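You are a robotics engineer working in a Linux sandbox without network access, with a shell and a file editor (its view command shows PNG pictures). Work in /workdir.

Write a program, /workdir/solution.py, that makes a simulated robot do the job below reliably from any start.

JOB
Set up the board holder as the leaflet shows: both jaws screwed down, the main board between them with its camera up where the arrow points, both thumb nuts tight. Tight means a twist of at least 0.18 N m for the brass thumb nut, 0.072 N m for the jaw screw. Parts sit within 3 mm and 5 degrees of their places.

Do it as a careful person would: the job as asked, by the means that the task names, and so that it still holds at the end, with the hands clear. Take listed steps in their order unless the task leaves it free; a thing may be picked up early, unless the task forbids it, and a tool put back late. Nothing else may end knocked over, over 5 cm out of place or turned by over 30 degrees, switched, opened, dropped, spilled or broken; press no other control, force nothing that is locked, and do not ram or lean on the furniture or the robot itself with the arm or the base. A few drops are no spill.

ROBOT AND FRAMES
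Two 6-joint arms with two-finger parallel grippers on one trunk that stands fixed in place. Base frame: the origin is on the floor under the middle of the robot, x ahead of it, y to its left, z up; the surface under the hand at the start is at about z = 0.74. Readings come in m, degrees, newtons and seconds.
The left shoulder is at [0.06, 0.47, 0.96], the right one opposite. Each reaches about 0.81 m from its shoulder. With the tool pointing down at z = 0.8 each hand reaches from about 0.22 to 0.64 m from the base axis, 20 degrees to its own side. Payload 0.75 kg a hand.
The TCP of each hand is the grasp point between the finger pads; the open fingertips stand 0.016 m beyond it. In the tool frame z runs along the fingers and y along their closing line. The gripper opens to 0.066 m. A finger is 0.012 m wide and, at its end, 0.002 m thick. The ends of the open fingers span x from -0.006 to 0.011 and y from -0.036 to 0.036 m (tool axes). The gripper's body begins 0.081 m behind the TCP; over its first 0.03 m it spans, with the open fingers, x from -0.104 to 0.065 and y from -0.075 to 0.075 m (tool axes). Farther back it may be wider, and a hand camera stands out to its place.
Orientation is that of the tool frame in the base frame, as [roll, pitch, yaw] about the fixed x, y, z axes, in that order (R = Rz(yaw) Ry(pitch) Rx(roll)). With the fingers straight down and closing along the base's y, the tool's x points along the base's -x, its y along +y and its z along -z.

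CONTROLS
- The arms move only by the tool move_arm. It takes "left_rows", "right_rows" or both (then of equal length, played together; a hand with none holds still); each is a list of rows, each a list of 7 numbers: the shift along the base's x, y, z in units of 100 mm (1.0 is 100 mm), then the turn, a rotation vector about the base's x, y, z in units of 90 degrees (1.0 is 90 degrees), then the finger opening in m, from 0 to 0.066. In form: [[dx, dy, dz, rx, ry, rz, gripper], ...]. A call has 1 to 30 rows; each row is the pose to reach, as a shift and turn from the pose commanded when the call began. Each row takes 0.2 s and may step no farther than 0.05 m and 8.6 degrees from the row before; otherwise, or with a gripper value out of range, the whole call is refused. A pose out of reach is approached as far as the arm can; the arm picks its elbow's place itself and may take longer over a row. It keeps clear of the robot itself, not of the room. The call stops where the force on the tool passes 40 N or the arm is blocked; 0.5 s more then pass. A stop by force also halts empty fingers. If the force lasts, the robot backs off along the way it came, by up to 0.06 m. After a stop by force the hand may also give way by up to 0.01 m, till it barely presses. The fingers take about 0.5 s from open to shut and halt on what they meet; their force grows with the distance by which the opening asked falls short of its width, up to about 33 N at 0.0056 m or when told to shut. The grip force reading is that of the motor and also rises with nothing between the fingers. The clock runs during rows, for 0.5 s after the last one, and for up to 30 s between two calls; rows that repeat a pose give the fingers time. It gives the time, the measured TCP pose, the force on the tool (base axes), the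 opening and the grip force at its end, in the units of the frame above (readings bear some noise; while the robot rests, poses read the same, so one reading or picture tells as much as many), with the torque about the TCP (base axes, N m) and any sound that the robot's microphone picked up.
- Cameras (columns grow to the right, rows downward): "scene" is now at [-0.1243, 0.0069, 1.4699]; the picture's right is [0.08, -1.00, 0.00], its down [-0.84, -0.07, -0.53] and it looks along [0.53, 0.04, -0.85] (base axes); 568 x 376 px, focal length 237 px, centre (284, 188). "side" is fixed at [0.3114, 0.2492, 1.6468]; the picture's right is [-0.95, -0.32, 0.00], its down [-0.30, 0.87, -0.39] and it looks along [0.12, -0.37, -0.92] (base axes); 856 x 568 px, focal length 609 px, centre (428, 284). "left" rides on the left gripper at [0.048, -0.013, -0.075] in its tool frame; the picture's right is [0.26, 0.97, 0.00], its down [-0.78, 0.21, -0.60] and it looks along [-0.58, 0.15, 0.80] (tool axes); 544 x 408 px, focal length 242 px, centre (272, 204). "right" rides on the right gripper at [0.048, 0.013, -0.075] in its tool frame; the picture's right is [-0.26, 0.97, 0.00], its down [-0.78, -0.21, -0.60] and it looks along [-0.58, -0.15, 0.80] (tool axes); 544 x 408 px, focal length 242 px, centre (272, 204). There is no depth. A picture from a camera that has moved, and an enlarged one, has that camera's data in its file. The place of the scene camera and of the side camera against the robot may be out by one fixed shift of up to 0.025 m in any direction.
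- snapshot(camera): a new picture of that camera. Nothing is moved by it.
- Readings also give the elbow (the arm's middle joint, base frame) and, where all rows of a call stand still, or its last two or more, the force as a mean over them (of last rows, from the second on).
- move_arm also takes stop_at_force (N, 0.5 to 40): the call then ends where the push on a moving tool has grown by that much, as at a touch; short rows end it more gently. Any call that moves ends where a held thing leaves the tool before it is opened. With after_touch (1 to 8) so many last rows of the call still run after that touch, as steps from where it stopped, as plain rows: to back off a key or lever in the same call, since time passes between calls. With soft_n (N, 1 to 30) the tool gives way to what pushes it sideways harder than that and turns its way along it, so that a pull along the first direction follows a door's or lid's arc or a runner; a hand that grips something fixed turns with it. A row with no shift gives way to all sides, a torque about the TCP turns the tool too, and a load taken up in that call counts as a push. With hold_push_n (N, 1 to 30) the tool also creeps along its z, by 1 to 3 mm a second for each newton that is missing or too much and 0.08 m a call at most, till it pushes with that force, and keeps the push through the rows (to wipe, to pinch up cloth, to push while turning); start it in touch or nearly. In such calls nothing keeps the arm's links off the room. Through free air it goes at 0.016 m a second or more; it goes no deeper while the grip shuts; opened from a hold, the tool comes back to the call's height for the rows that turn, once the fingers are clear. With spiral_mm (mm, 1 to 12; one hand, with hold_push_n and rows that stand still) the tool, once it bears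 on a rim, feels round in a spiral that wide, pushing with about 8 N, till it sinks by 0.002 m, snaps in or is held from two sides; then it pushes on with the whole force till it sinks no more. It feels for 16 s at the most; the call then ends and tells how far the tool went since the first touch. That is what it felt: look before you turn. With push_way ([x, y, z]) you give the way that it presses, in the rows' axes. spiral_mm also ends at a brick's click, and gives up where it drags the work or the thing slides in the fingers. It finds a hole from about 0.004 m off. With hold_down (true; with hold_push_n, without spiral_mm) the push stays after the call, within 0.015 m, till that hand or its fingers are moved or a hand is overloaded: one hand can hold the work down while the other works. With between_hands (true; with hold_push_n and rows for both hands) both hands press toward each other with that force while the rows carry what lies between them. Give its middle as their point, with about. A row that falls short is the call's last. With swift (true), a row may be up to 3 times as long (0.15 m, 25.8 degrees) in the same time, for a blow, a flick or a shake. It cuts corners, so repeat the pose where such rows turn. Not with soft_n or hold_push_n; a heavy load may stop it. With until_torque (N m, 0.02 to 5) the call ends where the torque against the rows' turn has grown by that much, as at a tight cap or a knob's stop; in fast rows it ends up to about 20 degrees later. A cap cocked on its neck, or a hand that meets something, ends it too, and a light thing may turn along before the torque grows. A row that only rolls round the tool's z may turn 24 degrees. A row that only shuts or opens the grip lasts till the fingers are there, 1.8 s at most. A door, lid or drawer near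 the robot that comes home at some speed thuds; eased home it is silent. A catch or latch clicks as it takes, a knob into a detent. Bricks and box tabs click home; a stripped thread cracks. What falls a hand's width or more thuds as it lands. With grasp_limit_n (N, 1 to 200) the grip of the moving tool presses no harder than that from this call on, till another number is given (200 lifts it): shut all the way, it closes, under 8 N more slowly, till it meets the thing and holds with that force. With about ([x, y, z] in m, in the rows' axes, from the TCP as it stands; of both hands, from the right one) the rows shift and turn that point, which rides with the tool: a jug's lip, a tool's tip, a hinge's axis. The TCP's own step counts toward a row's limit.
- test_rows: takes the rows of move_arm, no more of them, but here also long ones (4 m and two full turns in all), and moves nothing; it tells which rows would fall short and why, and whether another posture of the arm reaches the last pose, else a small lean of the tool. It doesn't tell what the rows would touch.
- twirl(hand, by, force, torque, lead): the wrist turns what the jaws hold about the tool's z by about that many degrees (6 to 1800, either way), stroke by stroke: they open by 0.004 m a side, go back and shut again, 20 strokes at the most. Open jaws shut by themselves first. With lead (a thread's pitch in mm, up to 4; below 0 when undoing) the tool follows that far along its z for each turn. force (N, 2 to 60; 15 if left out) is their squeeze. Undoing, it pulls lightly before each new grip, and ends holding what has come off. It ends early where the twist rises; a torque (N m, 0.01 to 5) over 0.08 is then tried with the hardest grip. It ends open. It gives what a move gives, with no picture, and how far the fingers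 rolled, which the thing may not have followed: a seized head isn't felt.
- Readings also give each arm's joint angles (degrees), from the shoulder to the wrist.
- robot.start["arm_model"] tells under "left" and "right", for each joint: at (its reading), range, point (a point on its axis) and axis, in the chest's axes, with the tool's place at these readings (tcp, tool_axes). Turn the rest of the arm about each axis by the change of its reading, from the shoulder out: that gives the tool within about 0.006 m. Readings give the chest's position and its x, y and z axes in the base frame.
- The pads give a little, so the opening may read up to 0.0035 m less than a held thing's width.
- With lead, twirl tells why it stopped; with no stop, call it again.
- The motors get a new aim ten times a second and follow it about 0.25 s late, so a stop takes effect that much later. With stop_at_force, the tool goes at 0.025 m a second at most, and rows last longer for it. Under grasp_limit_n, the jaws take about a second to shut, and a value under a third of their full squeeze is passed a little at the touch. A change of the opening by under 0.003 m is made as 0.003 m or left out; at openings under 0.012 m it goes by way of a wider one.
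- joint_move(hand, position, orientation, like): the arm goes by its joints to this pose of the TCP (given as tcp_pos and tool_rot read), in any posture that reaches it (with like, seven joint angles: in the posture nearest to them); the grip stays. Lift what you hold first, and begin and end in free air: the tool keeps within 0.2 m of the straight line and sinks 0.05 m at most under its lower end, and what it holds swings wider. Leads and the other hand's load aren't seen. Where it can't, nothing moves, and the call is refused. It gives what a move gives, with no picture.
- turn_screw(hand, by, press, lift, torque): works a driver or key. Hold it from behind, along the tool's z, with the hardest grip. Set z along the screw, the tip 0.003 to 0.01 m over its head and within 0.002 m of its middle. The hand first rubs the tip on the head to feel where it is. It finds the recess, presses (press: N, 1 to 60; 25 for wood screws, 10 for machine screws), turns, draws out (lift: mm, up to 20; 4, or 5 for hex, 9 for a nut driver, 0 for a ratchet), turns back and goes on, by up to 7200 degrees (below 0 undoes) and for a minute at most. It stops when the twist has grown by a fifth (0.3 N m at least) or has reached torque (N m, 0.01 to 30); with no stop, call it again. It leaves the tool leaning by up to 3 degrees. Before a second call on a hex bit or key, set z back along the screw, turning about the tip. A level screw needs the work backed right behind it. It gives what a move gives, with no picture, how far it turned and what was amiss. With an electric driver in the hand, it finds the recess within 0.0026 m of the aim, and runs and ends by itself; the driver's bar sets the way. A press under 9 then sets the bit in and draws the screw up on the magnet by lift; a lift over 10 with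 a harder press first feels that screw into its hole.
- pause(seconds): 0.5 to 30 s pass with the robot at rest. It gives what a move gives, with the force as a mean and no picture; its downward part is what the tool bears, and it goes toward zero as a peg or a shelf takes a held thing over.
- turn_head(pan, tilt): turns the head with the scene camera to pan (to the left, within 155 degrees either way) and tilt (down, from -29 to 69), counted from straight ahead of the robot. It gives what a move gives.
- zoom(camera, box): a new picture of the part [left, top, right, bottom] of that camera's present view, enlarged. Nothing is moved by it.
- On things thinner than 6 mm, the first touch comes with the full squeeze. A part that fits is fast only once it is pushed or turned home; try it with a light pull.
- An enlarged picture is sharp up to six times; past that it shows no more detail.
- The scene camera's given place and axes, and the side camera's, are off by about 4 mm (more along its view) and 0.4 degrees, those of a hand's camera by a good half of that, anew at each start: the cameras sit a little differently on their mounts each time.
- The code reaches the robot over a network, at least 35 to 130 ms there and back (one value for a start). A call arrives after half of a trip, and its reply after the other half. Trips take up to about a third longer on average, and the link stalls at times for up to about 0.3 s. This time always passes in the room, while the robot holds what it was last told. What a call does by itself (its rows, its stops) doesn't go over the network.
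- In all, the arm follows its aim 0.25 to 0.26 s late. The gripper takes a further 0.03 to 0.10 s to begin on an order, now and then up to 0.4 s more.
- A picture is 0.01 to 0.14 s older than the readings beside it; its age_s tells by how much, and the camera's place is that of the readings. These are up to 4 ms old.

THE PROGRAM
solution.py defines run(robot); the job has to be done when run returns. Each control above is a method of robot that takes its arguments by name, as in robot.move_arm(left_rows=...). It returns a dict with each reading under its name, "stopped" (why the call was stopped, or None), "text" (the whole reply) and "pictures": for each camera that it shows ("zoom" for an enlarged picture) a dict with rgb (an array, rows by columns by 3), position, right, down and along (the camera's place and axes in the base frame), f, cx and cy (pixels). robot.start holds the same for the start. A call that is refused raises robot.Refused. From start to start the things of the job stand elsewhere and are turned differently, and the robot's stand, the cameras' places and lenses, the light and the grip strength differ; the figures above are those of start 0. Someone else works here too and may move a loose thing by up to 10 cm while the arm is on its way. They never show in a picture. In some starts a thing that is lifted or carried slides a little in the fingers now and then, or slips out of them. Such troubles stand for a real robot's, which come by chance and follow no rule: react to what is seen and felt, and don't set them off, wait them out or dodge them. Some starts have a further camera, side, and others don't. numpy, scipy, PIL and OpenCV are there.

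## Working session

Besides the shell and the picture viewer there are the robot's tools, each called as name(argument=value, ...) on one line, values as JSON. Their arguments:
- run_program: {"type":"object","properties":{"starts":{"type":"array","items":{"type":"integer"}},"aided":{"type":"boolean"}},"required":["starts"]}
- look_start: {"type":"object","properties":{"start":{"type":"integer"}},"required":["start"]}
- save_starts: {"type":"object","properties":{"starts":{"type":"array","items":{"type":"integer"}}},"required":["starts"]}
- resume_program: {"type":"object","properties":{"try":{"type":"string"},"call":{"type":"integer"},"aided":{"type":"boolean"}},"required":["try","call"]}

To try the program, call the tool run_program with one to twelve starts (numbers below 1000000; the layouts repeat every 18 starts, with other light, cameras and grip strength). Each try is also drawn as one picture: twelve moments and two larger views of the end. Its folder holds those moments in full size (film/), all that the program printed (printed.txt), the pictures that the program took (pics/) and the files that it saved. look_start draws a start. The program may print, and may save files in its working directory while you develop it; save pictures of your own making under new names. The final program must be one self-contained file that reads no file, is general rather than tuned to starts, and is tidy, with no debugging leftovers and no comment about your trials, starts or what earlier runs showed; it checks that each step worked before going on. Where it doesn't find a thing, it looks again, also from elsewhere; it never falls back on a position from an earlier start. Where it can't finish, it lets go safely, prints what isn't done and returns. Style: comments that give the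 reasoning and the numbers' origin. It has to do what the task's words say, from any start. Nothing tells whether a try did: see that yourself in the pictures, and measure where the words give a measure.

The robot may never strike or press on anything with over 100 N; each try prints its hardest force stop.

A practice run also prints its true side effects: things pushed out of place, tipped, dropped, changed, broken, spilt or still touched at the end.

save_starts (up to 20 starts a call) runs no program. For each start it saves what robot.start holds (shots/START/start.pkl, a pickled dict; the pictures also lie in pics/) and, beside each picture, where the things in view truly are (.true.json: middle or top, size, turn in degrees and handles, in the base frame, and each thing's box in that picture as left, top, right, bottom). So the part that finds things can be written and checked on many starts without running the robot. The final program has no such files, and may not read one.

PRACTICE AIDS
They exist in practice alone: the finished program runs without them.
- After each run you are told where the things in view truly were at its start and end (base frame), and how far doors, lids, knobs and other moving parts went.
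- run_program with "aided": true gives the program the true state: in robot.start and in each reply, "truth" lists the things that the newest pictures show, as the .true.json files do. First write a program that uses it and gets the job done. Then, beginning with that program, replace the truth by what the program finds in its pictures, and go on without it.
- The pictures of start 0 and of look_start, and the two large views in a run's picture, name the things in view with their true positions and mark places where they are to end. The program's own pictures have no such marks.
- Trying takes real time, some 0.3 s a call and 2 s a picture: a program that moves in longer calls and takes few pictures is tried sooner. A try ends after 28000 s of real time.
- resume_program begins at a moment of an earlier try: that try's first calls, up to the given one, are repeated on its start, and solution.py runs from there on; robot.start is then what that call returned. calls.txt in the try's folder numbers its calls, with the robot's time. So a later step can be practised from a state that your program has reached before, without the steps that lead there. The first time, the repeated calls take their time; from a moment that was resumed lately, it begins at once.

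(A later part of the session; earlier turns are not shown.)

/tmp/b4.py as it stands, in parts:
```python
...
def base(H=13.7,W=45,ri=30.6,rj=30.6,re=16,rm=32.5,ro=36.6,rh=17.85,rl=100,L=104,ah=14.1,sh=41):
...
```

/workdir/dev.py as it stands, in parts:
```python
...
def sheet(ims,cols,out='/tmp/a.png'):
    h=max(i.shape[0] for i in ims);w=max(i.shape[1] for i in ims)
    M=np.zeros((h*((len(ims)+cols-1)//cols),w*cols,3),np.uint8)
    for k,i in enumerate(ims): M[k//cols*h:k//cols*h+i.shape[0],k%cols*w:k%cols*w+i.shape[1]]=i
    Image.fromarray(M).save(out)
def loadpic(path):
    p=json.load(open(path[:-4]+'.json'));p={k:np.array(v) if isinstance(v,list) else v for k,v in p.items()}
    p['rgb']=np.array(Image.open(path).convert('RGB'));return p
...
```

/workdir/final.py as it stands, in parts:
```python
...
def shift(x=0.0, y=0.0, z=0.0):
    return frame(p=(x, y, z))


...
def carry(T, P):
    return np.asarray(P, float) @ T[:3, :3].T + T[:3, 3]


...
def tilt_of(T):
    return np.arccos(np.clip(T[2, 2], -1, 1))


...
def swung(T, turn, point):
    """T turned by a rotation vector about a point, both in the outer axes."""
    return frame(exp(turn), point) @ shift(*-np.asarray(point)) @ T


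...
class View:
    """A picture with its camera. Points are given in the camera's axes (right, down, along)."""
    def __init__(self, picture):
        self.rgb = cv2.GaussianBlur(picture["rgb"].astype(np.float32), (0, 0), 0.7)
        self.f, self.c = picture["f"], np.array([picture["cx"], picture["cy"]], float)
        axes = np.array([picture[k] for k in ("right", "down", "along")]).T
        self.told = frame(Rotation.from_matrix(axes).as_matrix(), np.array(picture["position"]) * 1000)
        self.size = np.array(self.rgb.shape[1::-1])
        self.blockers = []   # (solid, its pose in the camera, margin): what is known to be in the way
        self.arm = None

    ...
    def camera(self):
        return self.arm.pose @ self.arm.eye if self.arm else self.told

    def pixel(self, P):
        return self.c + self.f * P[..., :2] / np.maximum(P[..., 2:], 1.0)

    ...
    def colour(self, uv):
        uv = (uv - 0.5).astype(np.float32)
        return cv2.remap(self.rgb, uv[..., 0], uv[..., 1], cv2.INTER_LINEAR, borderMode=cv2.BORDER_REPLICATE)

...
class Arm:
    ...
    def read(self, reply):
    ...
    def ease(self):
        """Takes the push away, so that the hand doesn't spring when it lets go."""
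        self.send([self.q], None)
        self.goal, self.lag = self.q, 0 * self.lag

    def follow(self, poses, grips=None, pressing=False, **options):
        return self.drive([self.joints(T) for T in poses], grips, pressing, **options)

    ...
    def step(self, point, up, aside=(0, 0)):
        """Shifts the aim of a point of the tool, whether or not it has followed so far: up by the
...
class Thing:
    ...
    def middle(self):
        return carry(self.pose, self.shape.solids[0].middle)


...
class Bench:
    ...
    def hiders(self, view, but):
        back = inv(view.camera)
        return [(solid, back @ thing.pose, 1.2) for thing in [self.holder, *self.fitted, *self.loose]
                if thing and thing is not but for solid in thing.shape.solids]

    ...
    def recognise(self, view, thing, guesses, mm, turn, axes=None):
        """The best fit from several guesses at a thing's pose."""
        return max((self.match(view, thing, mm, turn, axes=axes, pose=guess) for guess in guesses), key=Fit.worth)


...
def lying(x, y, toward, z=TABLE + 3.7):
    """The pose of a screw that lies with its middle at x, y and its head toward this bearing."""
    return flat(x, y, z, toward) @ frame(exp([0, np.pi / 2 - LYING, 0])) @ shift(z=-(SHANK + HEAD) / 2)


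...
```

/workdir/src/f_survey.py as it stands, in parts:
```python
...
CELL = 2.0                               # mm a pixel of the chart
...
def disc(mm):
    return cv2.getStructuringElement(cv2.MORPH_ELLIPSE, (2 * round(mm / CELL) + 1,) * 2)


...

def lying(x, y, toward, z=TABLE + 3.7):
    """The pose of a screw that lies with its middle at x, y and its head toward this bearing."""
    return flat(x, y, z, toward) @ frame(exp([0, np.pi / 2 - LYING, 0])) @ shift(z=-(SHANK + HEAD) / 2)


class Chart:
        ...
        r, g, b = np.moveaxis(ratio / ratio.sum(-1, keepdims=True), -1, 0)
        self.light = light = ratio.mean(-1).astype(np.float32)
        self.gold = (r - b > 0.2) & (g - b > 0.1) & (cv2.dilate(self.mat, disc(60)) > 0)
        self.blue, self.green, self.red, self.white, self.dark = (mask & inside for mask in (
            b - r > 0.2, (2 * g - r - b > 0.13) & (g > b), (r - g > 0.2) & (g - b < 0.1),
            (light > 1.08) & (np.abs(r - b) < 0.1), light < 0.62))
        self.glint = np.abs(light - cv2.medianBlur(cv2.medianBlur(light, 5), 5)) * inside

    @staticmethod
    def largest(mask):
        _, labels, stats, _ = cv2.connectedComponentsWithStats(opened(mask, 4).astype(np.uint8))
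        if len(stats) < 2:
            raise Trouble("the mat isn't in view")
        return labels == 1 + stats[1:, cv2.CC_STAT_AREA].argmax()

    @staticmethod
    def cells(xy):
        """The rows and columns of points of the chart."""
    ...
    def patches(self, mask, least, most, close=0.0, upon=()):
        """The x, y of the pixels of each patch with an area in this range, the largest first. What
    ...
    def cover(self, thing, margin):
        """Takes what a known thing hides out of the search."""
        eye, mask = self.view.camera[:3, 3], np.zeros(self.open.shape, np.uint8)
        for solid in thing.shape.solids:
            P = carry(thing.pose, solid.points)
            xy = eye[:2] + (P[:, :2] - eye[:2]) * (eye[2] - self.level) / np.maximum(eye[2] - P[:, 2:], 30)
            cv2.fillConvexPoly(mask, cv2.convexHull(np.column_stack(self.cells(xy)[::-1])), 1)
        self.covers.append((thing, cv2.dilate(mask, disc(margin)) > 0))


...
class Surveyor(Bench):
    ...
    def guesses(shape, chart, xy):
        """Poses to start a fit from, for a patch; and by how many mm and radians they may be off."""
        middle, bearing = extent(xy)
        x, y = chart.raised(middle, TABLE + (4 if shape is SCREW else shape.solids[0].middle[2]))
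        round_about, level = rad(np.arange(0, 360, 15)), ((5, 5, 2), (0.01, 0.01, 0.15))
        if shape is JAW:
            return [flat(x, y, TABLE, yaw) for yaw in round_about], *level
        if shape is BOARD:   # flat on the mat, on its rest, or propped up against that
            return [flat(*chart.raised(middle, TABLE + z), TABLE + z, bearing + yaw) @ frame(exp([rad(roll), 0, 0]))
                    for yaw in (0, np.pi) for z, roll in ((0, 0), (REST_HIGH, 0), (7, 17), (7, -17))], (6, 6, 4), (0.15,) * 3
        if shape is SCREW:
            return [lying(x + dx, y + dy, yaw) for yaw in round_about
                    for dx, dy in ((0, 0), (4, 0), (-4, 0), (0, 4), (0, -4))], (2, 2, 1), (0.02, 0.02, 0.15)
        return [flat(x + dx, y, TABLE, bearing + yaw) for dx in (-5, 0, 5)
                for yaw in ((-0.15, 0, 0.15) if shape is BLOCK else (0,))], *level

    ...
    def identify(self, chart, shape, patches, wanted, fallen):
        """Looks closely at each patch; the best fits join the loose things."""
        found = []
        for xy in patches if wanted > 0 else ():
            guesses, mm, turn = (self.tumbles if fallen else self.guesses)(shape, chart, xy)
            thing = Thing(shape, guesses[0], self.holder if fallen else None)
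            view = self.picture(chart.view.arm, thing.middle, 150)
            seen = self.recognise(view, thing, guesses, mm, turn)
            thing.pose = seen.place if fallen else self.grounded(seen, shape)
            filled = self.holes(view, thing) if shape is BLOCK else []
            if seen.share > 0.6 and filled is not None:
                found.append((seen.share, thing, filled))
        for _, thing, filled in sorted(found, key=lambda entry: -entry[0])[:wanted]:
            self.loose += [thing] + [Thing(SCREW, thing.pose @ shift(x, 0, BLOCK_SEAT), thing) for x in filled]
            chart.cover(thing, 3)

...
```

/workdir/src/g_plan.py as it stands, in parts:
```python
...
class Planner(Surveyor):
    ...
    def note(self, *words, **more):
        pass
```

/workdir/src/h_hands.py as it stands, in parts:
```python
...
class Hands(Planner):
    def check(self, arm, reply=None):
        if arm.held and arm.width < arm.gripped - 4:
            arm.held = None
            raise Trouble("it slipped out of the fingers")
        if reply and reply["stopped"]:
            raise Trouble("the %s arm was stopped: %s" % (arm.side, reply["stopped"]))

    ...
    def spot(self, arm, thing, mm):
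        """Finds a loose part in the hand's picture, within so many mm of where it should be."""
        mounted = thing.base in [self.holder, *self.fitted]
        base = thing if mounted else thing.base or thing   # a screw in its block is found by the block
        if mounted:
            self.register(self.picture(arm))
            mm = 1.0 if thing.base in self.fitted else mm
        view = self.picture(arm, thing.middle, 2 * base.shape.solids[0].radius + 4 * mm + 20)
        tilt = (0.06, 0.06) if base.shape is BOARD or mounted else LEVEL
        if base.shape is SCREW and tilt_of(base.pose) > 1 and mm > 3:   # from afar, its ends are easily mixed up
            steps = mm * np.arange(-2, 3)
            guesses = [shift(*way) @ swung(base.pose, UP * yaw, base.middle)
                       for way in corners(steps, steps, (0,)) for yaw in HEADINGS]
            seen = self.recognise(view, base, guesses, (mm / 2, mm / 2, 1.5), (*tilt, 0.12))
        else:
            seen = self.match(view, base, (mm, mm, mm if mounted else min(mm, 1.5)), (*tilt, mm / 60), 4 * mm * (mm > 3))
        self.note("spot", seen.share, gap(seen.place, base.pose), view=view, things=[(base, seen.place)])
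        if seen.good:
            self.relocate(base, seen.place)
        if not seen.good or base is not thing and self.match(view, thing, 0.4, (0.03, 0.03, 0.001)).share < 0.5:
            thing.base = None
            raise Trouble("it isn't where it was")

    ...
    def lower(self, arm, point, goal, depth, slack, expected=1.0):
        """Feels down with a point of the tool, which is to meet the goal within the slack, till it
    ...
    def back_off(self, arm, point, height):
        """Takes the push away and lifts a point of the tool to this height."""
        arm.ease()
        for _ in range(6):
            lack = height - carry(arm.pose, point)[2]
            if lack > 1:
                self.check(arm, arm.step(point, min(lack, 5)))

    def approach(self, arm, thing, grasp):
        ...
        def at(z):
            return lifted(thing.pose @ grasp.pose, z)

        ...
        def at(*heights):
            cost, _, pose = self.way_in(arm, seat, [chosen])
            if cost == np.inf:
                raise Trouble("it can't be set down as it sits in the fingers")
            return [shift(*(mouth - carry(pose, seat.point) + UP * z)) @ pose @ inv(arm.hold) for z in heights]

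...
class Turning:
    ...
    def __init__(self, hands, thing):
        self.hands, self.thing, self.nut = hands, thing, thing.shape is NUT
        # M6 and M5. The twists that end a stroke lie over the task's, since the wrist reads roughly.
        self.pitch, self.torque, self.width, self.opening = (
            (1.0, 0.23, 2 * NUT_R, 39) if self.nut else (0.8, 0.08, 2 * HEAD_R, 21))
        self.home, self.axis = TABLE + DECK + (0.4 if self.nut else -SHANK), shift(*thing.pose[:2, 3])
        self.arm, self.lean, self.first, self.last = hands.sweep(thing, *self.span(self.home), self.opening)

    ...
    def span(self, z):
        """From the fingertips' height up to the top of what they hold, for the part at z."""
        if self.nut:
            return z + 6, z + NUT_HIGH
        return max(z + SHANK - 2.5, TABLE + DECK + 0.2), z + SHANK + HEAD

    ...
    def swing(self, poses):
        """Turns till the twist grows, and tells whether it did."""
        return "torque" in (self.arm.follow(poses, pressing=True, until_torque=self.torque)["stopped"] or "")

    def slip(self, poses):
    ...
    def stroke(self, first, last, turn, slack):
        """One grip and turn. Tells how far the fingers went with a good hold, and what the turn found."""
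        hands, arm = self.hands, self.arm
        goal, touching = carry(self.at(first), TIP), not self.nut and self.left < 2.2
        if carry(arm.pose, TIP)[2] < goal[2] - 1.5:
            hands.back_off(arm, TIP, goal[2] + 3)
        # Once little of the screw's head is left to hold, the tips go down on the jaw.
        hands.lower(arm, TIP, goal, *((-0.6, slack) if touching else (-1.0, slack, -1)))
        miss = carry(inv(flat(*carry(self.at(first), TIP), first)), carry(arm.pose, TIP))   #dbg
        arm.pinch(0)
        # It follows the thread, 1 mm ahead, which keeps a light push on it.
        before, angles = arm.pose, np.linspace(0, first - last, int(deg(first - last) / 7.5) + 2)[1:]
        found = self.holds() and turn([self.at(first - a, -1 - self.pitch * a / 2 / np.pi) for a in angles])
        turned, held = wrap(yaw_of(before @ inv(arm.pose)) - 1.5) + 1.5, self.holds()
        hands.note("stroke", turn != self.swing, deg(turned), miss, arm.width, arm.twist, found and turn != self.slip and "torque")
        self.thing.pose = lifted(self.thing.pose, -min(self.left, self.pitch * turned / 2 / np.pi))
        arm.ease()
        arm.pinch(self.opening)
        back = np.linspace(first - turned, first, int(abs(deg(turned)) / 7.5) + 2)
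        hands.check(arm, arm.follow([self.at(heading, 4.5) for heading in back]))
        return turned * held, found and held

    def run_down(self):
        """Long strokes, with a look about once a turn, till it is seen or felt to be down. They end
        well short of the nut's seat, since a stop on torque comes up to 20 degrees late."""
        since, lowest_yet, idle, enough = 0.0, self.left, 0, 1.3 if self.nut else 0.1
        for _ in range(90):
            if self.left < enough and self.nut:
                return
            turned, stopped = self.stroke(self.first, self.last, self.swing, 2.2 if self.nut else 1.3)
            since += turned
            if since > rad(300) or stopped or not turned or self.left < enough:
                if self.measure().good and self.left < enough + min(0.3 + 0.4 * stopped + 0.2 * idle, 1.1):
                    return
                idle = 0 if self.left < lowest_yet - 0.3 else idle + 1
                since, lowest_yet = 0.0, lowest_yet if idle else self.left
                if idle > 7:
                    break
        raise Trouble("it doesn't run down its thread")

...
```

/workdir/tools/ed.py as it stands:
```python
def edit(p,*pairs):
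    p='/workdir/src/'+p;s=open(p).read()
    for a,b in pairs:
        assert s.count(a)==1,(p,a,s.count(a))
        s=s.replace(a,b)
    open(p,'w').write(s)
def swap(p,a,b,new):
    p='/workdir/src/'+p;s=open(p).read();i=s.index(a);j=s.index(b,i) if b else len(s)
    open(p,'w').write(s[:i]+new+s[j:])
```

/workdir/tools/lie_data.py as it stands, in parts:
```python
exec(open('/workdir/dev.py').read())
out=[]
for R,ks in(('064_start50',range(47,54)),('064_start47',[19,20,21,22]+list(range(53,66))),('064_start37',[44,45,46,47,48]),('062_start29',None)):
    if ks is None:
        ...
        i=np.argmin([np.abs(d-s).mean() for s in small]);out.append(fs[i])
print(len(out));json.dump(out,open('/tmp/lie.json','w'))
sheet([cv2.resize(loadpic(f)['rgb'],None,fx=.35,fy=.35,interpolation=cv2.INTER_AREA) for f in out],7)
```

View /tmp/a.png

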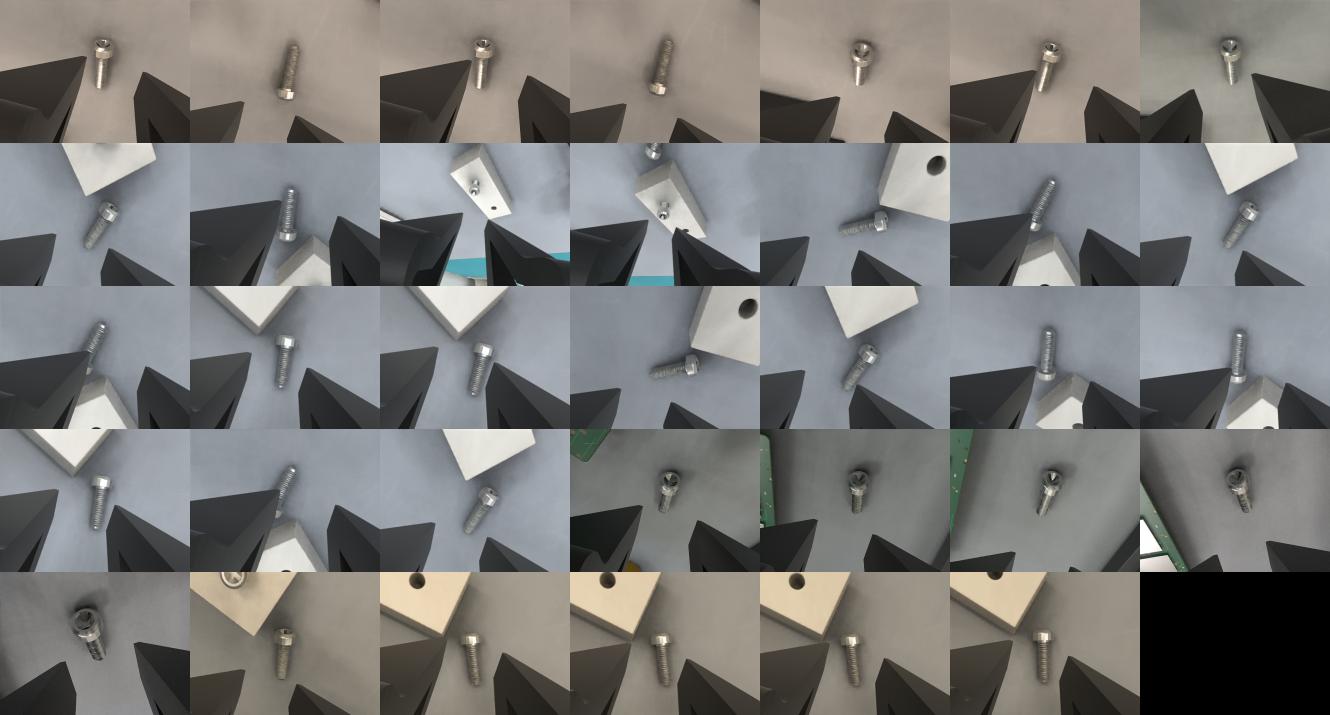

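```bash
cd /workdir && cat > /tmp/l.py <<'EOF'
exec(open('/workdir/dev.py').read())
def outline(view, middle, span, hiders=()):
    cell=0.3
    eye=view.camera[:3,3];steps=np.arange(-span-20,span+20,cell)
    x,y=np.meshgrid(middle[0]+steps,middle[1]+steps)
    P=carry(inv(view.camera),np.stack([x,y,0*x+middle[2]],-1))
    shown=cv2.erode(view.shows(P.reshape(-1,3),hiders).reshape(x.shape).astype(np.uint8),np.ones((7,7)))>0
    light=np.log(view.colour(view.pixel(P)).sum(-1)+60)
    detail=cv2.GaussianBlur(np.abs(light-cv2.GaussianBlur(light,(0,0),1.5)),(0,0),1.0)
    floor=np.median(detail[shown])
    rough=(np.clip((detail-1.5*floor)/(2*floor+0.004),0,1)-0.5)*shown
    best=(-9,)
    n=round(20/cell)
    for yaw in rad(np.arange(0,360,5)):
        pose=lying(*middle[:2],yaw,middle[2]);mask=np.zeros((2*n+1,2*n+1),np.uint8)
        for s in SCREW.solids:
            Q=carry(pose,s.points);xy=eye[:2]+(Q[:,:2]-eye[:2])*(eye[2]-middle[2])/(eye[2]-Q[:,2:])
            cv2.fillConvexPoly(mask,cv2.convexHull(((xy-middle[:2])/cell+n).round().astype(np.int32)),1)
        ringm=cv2.dilate(mask,cv2.getStructuringElement(cv2.MORPH_ELLIPSE,(21,21)))-mask
        K=(mask.astype(np.float32)-ringm)/ (mask.sum()+ringm.sum())*2
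        S=cv2.matchTemplate(rough.astype(np.float32),K,cv2.TM_CCORR)
        r,c=np.unravel_index(S.argmax(),S.shape)
        if S[r,c]>best[0]: best=(S[r,c],lying(x[r+n,c+n],y[r+n,c+n],yaw,middle[2]),yaw)
    return best,rough,floor
ims=[]
for f in json.load(open('/tmp/lie.json')):
    p=loadpic(f);v=View(p);C=v.told
    side=1 if 'left' in str(p.get('camera',p.get('of',''))) else 0
    d=C[:3,:3]@v.ray(v.size/2*[1,.95]);m=C[:3,3]+d*(743.7-C[2,3])/d[2]
    dark=cv2.dilate(cv2.morphologyEx((v.rgb.max(-1)<62).astype(np.uint8),cv2.MORPH_OPEN,np.ones((15,15))),np.ones((7,7)))
    sh=v.shows
    def shows(P,o=(),v=v,sh=sh,dark=dark):
        uv=np.clip(v.pixel(P).astype(int),0,v.size-1);return sh(P)&(dark[uv[:,1],uv[:,0]]==0)
    v.shows=shows
    t=time.time();(s,T,yaw),rough,floor=outline(v,m,14)
    im=np.clip(v.rgb,0,255).astype(np.uint8).copy()
    for so in SCREW.solids: cv2.polylines(im,[cv2.convexHull(v.pixel(carry(inv(C)@T,so.points)).astype(np.int32))],True,(255,0,0),1)
    u=v.pixel(carry(inv(C)@T,[0,0,11.])).astype(int);u=np.clip(u,[75,95],v.size-[75,95]);im=im[u[1]-95:u[1]+95,u[0]-75:u[0]+75].copy()
    cv2.putText(im,'%.2f %.3f'%(s,floor),(2,12),0,.45,(255,0,255),1);ims.append(im)
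print(time.time()-t);sheet(ims,9)
EOF
rm -f /tmp/a.png; python /tmp/l.py
```

```text
Traceback (most recent call last):
  File "/tmp/l.py", line 35, in <module>
    t=time.time();(s,T,yaw),rough,floor=outline(v,m,14)
                                        ~~~~~~~^^^^^^^^
  File "/tmp/l.py", line 21, in outline
    S=cv2.matchTemplate(rough.astype(np.float32),K,cv2.TM_CCORR)
cv2.error: OpenCV(4.12.0) /io/opencv/modules/imgproc/src/templmatch.cpp:1168: error: (-215:Assertion failed) (depth == CV_8U || depth == CV_32F) && type == _templ.type() && _img.dims() <= 2 in function 'matchTemplate'
```

View /tmp/a.png

```text
The path /tmp/a.png does not exist. Please provide a valid path.
```

```bash
cd /workdir && sed -i 's/rough.astype(np.float32),K,/rough.astype(np.float32),K.astype(np.float32),/' /tmp/l.py; python /tmp/l.py
```

```text
0.1786961555480957
```

View /tmp/a.png

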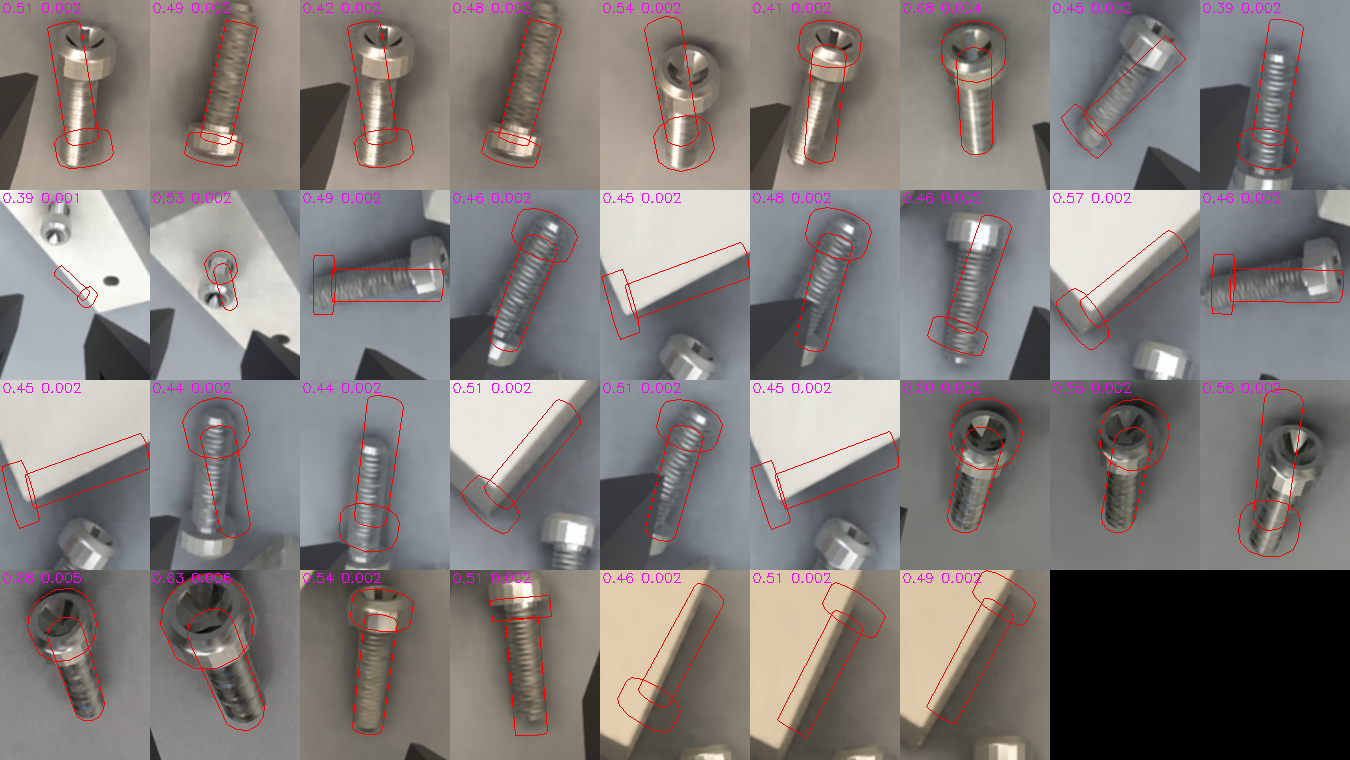

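```bash
cd /workdir && cat > /tmp/l2.py <<'EOF'
exec(open('/workdir/dev.py').read())
ims=[]
fs=json.load(open('/tmp/lie.json'))
for f in [fs[i] for i in (0,1,4,7,11,16,19,24,29,31)]:
    p=loadpic(f);v=View(p);C=v.told
    d=C[:3,:3]@v.ray(v.size/2*[1,.95]);m=C[:3,3]+d*(743.7-C[2,3])/d[2]
    steps=np.arange(-20,20,.3);x,y=np.meshgrid(m[0]+steps,m[1]+steps)
    P=carry(inv(C),np.stack([x,y,0*x+m[2]],-1));rgb=v.colour(v.pixel(P))
    light=np.log(rgb.sum(-1)+60)
    d1=np.abs(light-cv2.GaussianBlur(light,(0,0),1.0))
    l8=np.clip((light-4.5)*120,0,255).astype(np.uint8)
    d2=np.abs(l8.astype(np.float32)-cv2.medianBlur(l8,7))/120
    g=cv2.morphologyEx(light,cv2.MORPH_GRADIENT,np.ones((2,2)))
    row=[rgb]+[np.repeat(np.clip(a*k,0,255)[...,None],3,-1) for a,k in((cv2.GaussianBlur(d1,(0,0),.8),6000),(cv2.GaussianBlur(d2,(0,0),.8),6000),(g,2500))]
    ims.append(np.vstack(row).astype(np.uint8))
sheet(ims,10)
EOF
rm -f /tmp/a.png; python /tmp/l2.py
```

```text
(no output)
```

View /tmp/a.png

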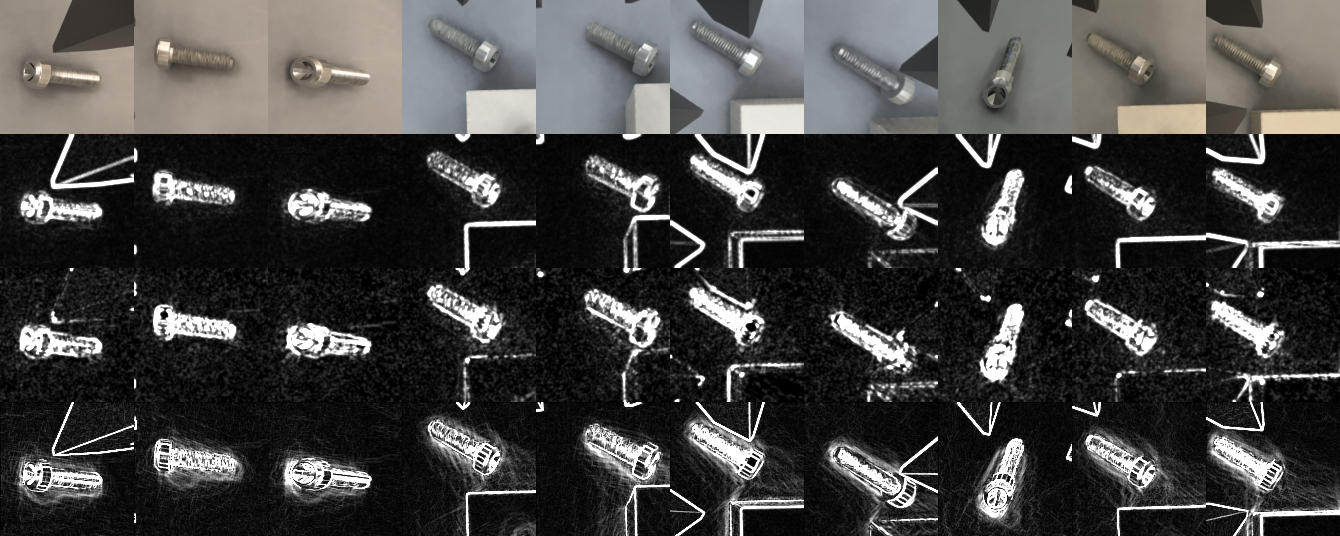

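```bash
cd /workdir && python - <<'EOF'
s=open('/tmp/l.py').read()
a=s.index("    detail=cv2");b=s.index("    best=(-9,)")
s=s[:a]+'''    l8=np.clip((light-4.5)*110,0,255).astype(np.uint8)
    detail=np.minimum(*(cv2.GaussianBlur(np.abs(d).astype(np.float32),(0,0),0.8) for d in(light-cv2.GaussianBlur(light,(0,0),1.0),(l8-1.0*cv2.medianBlur(l8,7))/110)))
    floor=np.median(detail[shown])
    detail=cv2.morphologyEx(detail,cv2.MORPH_CLOSE,np.ones((5,5)))
    rough=(np.clip((detail-2*floor-0.003)/(2*floor+0.004),0,1)-0.5)*shown
'''+s[b:]
s=s.replace("ringm=cv2.dilate","mask=cv2.dilate(mask,np.ones((3,3)));ringm=cv2.dilate")
open('/tmp/l.py','w').write(s)
EOF
rm -f /tmp/a.png; python /tmp/l.py
```

```text
0.23279523849487305
```

View /tmp/a.png

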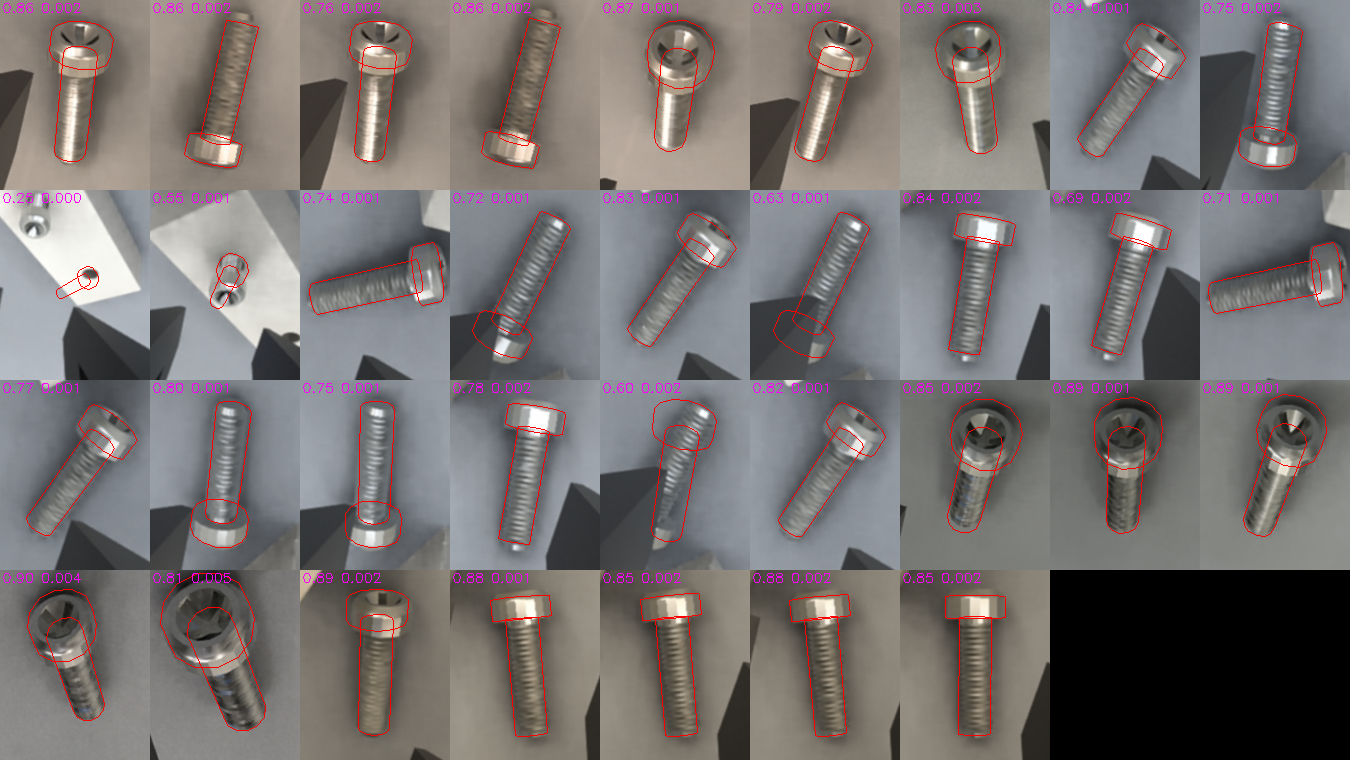

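```bash
cd /workdir && cat > /tmp/e.py <<'EOF'
exec(open('/workdir/tools/ed.py').read())
edit('f_survey.py',
('''def lying(x, y, toward, z=TABLE + 3.7):''','''def cast(eye, points, z):
    """Where points appear on the level z to an eye."""
    return eye[:2] + (points[:, :2] - eye[:2]) * (eye[2] - z) / np.maximum(eye[2] - points[:, 2:], 30)


def lying(x, y, toward, z=TABLE + 3.7):'''),
('''        eye, mask = self.view.camera[:3, 3], np.zeros(self.open.shape, np.uint8)
        for solid in thing.shape.solids:
            P = carry(thing.pose, solid.points)
            xy = eye[:2] + (P[:, :2] - eye[:2]) * (eye[2] - self.level) / np.maximum(eye[2] - P[:, 2:], 30)
''','''        mask = np.zeros(self.open.shape, np.uint8)
        for solid in thing.shape.solids:
            xy = cast(self.view.camera[:3, 3], carry(thing.pose, solid.points), self.level)
'''),
('''    @staticmethod
    def guesses(shape, chart, xy):''','''    def silhouette(self, view, thing, span):
        """Seeks a screw that lies on the mat, within span mm. Its edges hardly show against the grey,
        but it is rough with thread and highlights where the mat and its shadows are smooth."""
        middle, eye = np.r_[thing.middle[:2], TABLE + 3.7], view.camera[:3, 3]
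        cell = max(0.3, 0.8 * norm(middle - eye) / view.f)
        n, steps = round(20 / cell), np.arange(-span - 20, span + 20, cell)
        x, y = np.meshgrid(middle[0] + steps, middle[1] + steps)
        P = carry(inv(view.camera), np.stack([x, y, 0 * x + middle[2]], -1))
        shown = view.shows(P.reshape(-1, 3), self.hiders(view, thing)).reshape(x.shape)
        shown = cv2.erode(shown.astype(np.uint8), np.ones((5, 5))) > 0
        light = np.log(view.colour(view.pixel(P)).sum(-1) + 60)
        levels = np.clip((light - 4.5) * 110, 0, 255).astype(np.uint8)
        # Of the two measures, the median's is blind to straight edges and the mean's to broad patches.
        detail = np.minimum(*(cv2.GaussianBlur(np.abs(rest), (0, 0), 0.8) for rest in (
            light - cv2.GaussianBlur(light, (0, 0), 1.0), (levels - 1.0 * cv2.medianBlur(levels, 7)) / 110)))
        grain = 2 * np.median(detail)
        detail = cv2.morphologyEx(detail, cv2.MORPH_CLOSE, np.ones((5, 5)))
        rough = np.float32((np.clip((detail - grain - 0.003) / (grain + 0.004), 0, 1) - 0.5) * shown)
        fits = []
        for yaw in rad(np.arange(0, 360, 5)):
            inside = np.zeros((2 * n + 1,) * 2, np.uint8)
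            for solid in SCREW.solids:
                xy = cast(eye, carry(lying(*middle[:2], yaw), solid.points), middle[2]) - middle[:2]
                cv2.fillConvexPoly(inside, cv2.convexHull(np.int32(xy / cell + n + 0.5)), 1)
            inside = cv2.dilate(inside, np.ones((3, 3)))
            around = cv2.dilate(inside, disc(3 * CELL / cell))
            _, score, _, (column, row) = cv2.minMaxLoc(
                cv2.matchTemplate(rough, np.float32((4.0 * inside - 2.0 * around) / around.sum()), cv2.TM_CCORR))
            fits.append(Fit(lying(x[0, column + n], y[row + n, 0], yaw), share=score))
        seen = max(fits, key=lambda seen: seen.share)
        seen.view, seen.place, seen.good = view, seen.pose, seen.share > 0.6
        return seen

    @staticmethod
    def guesses(shape, chart, xy):'''))
EOF
python /tmp/e.py; cat > /tmp/l3.py <<'EOF'
exec(open('/workdir/dev.py').read())
S=Surveyor.__new__(Surveyor);S.holder=None;S.fitted=[];S.loose=[]
ims=[]
for R,true in(('064_start50',(453,43)),('064_start47',(504,86)),('062_start29',(504,86))):
    k=0;neg=[]
    for f in sorted(glob.glob('runs/%s/pics/*zoom.json'%R)):
        j=json.load(open(f))
        if j['position'][2]<1.3 or j['f']<1200: continue
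        v=View(loadpic(f[:-4]+'png'));C=v.told
        d=C[:3,:3]@v.ray(v.size/2);m=C[:3,3]+d*(743.7-C[2,3])/d[2]
        near=norm(m[:2]-true)<25
        if near and k>=7: continue
        if not near and len(neg)>40: continue
        seen=S.silhouette(v,Thing(SCREW,lying(*m[:2],0)),10);T=seen.place
        if not near: neg.append((round(seen.share,2),int(m[0]),int(m[1])));continue
        k+=1
        im=cv2.resize(np.clip(v.rgb,0,255).astype(np.uint8),None,fx=3,fy=3,interpolation=cv2.INTER_CUBIC)
        for so in SCREW.solids: cv2.polylines(im,[cv2.convexHull((3*v.pixel(carry(inv(C)@T,so.points))).astype(np.int32))],True,(255,0,0),1)
        u=3*v.pixel(carry(inv(C)@T,[0,0,11.])).astype(int);im=im[u[1]-80:u[1]+80,u[0]-80:u[0]+80].copy()
        cv2.putText(im,'%.2f'%(seen.share),(2,12),0,.45,(255,0,255),1);ims.append(im)
    print(R,sorted(neg)[::-1][:8])
sheet(ims,7)
EOF
rm -f /tmp/a.png; python /tmp/l3.py
```

```text
064_start50 [(0.59, 962, -498), (0.58, 962, -498), (0.58, 962, -498), (0.58, 962, -498), (0.57, 962, -498), (0.56, 566, -377), (0.56, 566, -377), (0.56, 566, -377)]
064_start47 [(0.59, 663, -339), (0.59, 663, -339), (0.58, 663, -339), (0.58, 663, -339), (0.57, 663, -339), (0.57, 549, -256), (0.56, 549, -256), (0.56, 549, -256)]
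062_start29 [(0.55, 653, -331), (0.55, 653, -331), (0.55, 653, -331), (0.55, 653, -331), (0.53, 541, -249), (0.52, 541, -249), (0.52, 541, -249), (0.52, 477, -237)]
```

View /tmp/a.png

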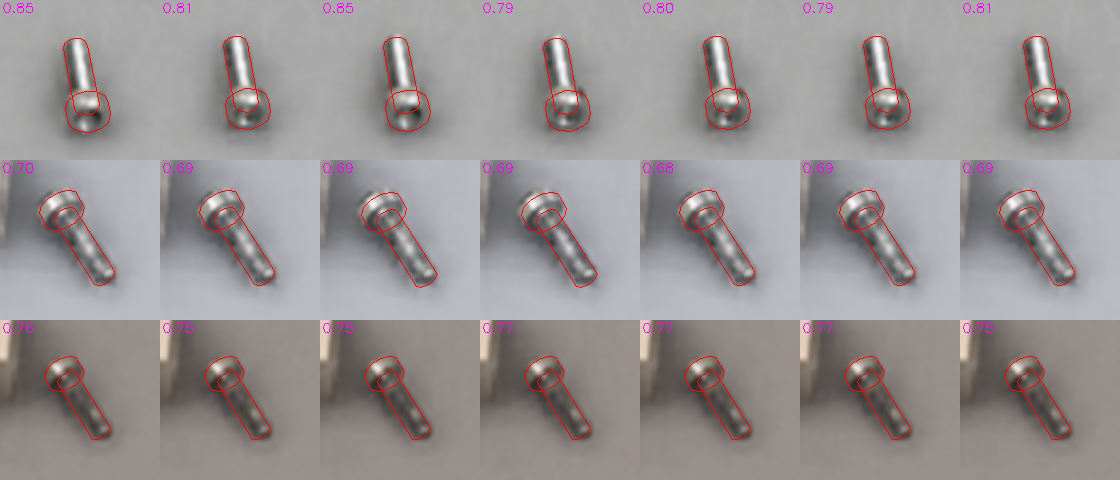

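```bash
cd /workdir && cat > /tmp/e.py <<'EOF'
exec(open('/workdir/tools/ed.py').read())
edit('f_survey.py',
('''        if shape is SCREW:
            return [lying(x + dx, y + dy, yaw) for yaw in round_about
                    for dx, dy in ((0, 0), (4, 0), (-4, 0), (0, 4), (0, -4))], (2, 2, 1), (0.02, 0.02, 0.15)
''','''        if shape is SCREW:
            return [lying(x, y, bearing)], 8, np.pi
'''),
('''            seen = self.recognise(view, thing, guesses, mm, turn)
            thing.pose = seen.place if fallen''','''            if shape is SCREW and not fallen:
                seen = self.silhouette(view, thing, mm)
            else:
                seen = self.recognise(view, thing, guesses, mm, turn)
            thing.pose = seen.place if fallen'''))
edit('h_hands.py',
('''        if base.shape is SCREW and tilt_of(base.pose) > 1 and mm > 3:   # from afar, its ends are easily mixed up
            steps = mm * np.arange(-2, 3)
            guesses = [shift(*way) @ swung(base.pose, UP * yaw, base.middle)
                       for way in corners(steps, steps, (0,)) for yaw in HEADINGS]
            seen = self.recognise(view, base, guesses, (mm / 2, mm / 2, 1.5), (*tilt, 0.12))
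''','''        if base.shape is SCREW and not mounted:
            seen = self.silhouette(view, base, 2 * mm + 3)
'''),
('''        # M6 and M5. The twists that end a stroke lie over the task's, since the wrist reads roughly.
        self.pitch, self.torque, self.width, self.opening = (
            (1.0, 0.23, 2 * NUT_R, 39) if self.nut else (0.8, 0.08, 2 * HEAD_R, 21))
''','''        self.pitch, self.width, self.opening = (1.0, 2 * NUT_R, 39) if self.nut else (0.8, 2 * HEAD_R, 21)   # M6, M5
'''),
('''            return z + 6, z + NUT_HIGH
''','''            return z + 7, z + NUT_HIGH
'''),
('''        """Turns till the twist grows, and tells whether it did."""
        return "torque" in (self.arm.follow(poses, pressing=True, until_torque=self.torque)["stopped"] or "")
''','''        """Turns till the twist grows by a little over the task's, and tells whether it did."""
        return "torque" in (self.arm.follow(poses, pressing=True, until_torque=0.23)["stopped"] or "")
'''),
('''        if carry(arm.pose, TIP)[2] < goal[2] - 1.5:
            hands.back_off(arm, TIP, goal[2] + 3)
        # Once little of the screw's head is left to hold, the tips go down on the jaw.
        hands.lower(arm, TIP, goal, *((-0.6, slack) if touching else (-1.0, slack, -1)))
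''','''        # Once little of the screw's head is left to hold, the tips go down on the jaw.
        hands.lower(arm, TIP, goal, *((-0.6, slack) if touching else (-1.0, slack, -1)))
        hands.back_off(arm, TIP, goal[2] - 1)   # any lower, the fingers would foul a jaw's brackets
'''),
('''        arm.ease()
        for _ in range(6):
            lack = height - carry(arm.pose, point)[2]
            if lack > 1:
                self.check(arm, arm.step(point, min(lack, 5)))
''','''        for count in range(6):
            lack = height - carry(arm.pose, point)[2]
            if lack > 1:
                if not count:
                    arm.ease()
                self.check(arm, arm.step(point, min(lack, 5)))
'''),
('''        hands.check(arm, arm.follow([self.at(heading, 4.5) for heading in back]))''',
 '''        hands.check(arm, arm.follow([self.at(heading, 4.5 + self.nut) for heading in back]))'''),
('''            turned, stopped = self.stroke(self.first, self.last, self.swing, 2.2 if self.nut else 1.3)
''','''            turned, stopped = self.stroke(self.first, self.last, *((self.swing, 2.2) if self.nut else (self.slip, 1.3)))
            stopped &= self.nut
'''),
('''hands.note("stroke", turn != self.swing,''','''hands.note("stroke", turn == self.wrench or slack < 1,'''))
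EOF
python /tmp/e.py; R=runs/064_start37; rm -f /tmp/a.png; python tools/mont.py /tmp/a.png 3 0.8 $R/d017.jpg $R/d018.jpg $R/d019.jpg;  awk '{c=substr($1,2)+0} c>=160 && c<=180' $R/log.txt | cut -c1-130
```

```text
c160 survey nut(286,-202,747) nut(306,-330,747) ard(229,-63,752) ock(313,148,748) rew(313,130,754) rew(313,166,754)
c160 plan 0.50 right 9.00 True
c162 spot 0.95 [-1.5 0.4 -0.5 0.3 -0.1 -0.0] #16
c162 == pick right screw (h59 l20) t=167/140
c164 spot 0.95 [-0.03 -0.03 0.53 0.16 -0.06 0.06] #17
c173 grip [1.7 -3.4 2.9 -0.1 0.2 -0.1] 7.90 33.20
c175 held 0.55 48 [-0.3 -3.5 1.2 -9.6 -0.2 1.5] #18
c177 held 0.47 44 [-3.7 -7.6 2.7 -24.5 13.9 0.4] #19
c177 !! pick it doesn't sit in the fingers as it should
c178 == put right [284.5 -129.5 742.5] t=182/153
```

View /tmp/a.png

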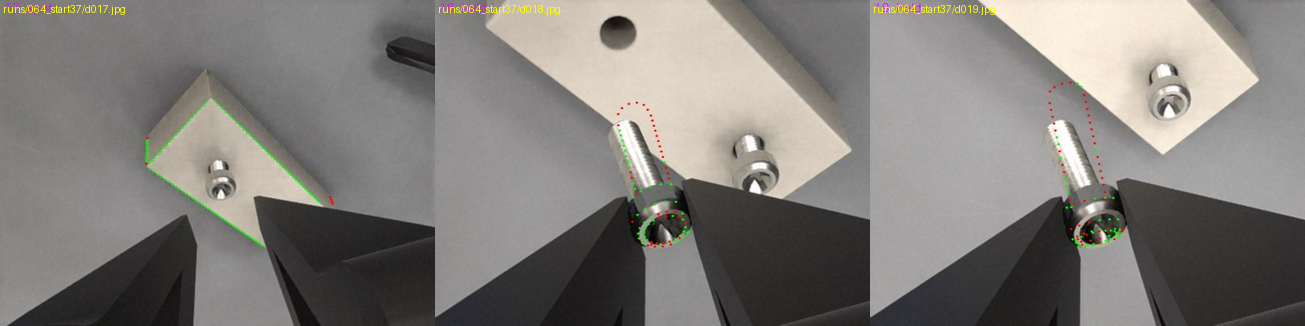

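```bash
cd /workdir && python - <<'EOF'
import json,numpy as np
np.set_printoptions(precision=2,suppress=True,linewidth=200)
for R,a,b in(('runs/064_start37',163,174),):
    for l in open(R+'/moves.txt'):
        m=json.loads(l)
        if a<=m[0]<=b: 
            q0,g0,l0,g,lag,q=map(np.array,m[6:12]);print(m[0],m[4],'want',g-q0,'got',q-q0,'lag',lag[:3])
print(q)
EOF
cat tools/play.py | head -30
```

```text
163 2 want [ 0.12  1.01  0.9  -0.26 -3.98  0.67] got [-0.01  0.49  1.51 -0.13 -4.4   0.69] lag [0.17 1.12 0.4 ]
165 1 want [ 0.12  0.92  0.   -0.14 -0.7   0.  ] got [ 0.17  0.95  0.01 -0.45 -0.81  0.46] lag [0.17 1.12 0.4 ]
166 1 want [ 0.03  0.33  0.02 -0.03 -0.34  0.06] got [ 0.01  0.25  0.2  -0.02 -0.45  0.04] lag [0.17 1.12 0.4 ]
167 1 want [ 0.02  0.47 -0.16 -0.02 -0.31  0.05] got [ 0.02  0.87 -0.73  0.14  0.05 -0.35] lag [ 0.17  1.12 -0.4 ]
168 1 want [-0.04 -0.22  0.16  0.    0.    0.  ] got [-0.01 -0.8   0.48 -0.15 -0.16  0.25] lag [-0.17 -1.12  0.4 ]
169 1 want [ 0.    0.12  0.74 -0.05 -0.86  0.08] got [-0.24  0.33  0.56  0.26 -0.52 -0.35] lag [-0.17  1.12  0.4 ]
170 1 want [ 0.2   0.16 -0.66 -0.06  0.51  0.2 ] got [ 0.07  0.15 -0.35 -0.17  0.32  0.26] lag [ 0.17  1.12 -0.4 ]
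171 1 want [ 0.17  0.12 -0.55 -0.05  0.45  0.18] got [ 0.19  0.47 -0.94 -0.09  0.59  0.31] lag [ 0.17  1.12 -0.4 ]
172 1 want [ 0.   -0.25  0.17  0.    0.09  0.  ] got [ 0.27 -0.63  0.37  0.04 -0.14  0.03] lag [ 0.17 -1.13  0.4 ]
174 6 want [ 0.   -2.93 -0.89  0.15  3.82 -0.26] got [ 0.03 -2.23 -1.99 -0.17  4.15 -0.23] lag [ 0.17 -1.12 -0.4 ]
[67.17 58.24 44.58 -2.77 57.69  7.43]
import json,sys,numpy as np
np.set_printoptions(precision=2,suppress=True,linewidth=200)
for R in sys.argv[1:]:
    M=[json.loads(l) for l in open(R+'/moves.txt')]
    for side in('left','right'):
        rows=[m for m in M if m[1]==side];out=[]
        for j in range(6):
            E=[];S=[]
            for a,m in zip(rows,rows[1:]):
                q0,g0,l0,g1,l1,q1,pl=(v[j] for v in m[6:13])
                if m[2] or m[3] or l0==0 or l1==0: continue
                e=(q1-g1)*np.sign(l1)
                (E if l0*l1<0 else S).append((e,pl,abs(g1-q0)))
            E=np.array(E);S=np.array(S)
            if len(E)>5 and len(S)>5:
                out.append('j%d rev %+.2f±%.2f (pl %.2f n%d) same %+.2f±%.2f'%(j,np.median(E[:,0]),1.48*np.median(abs(E[:,0]-np.median(E[:,0]))),np.median(E[:,1]),len(E),np.median(S[:,0]),1.48*np.median(abs(S[:,0]-np.median(S[:,0])))))
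        if out: print(R[-7:],side[0],' | '.join(out[:3]));print('          ',' | '.join(out[3:]))
```

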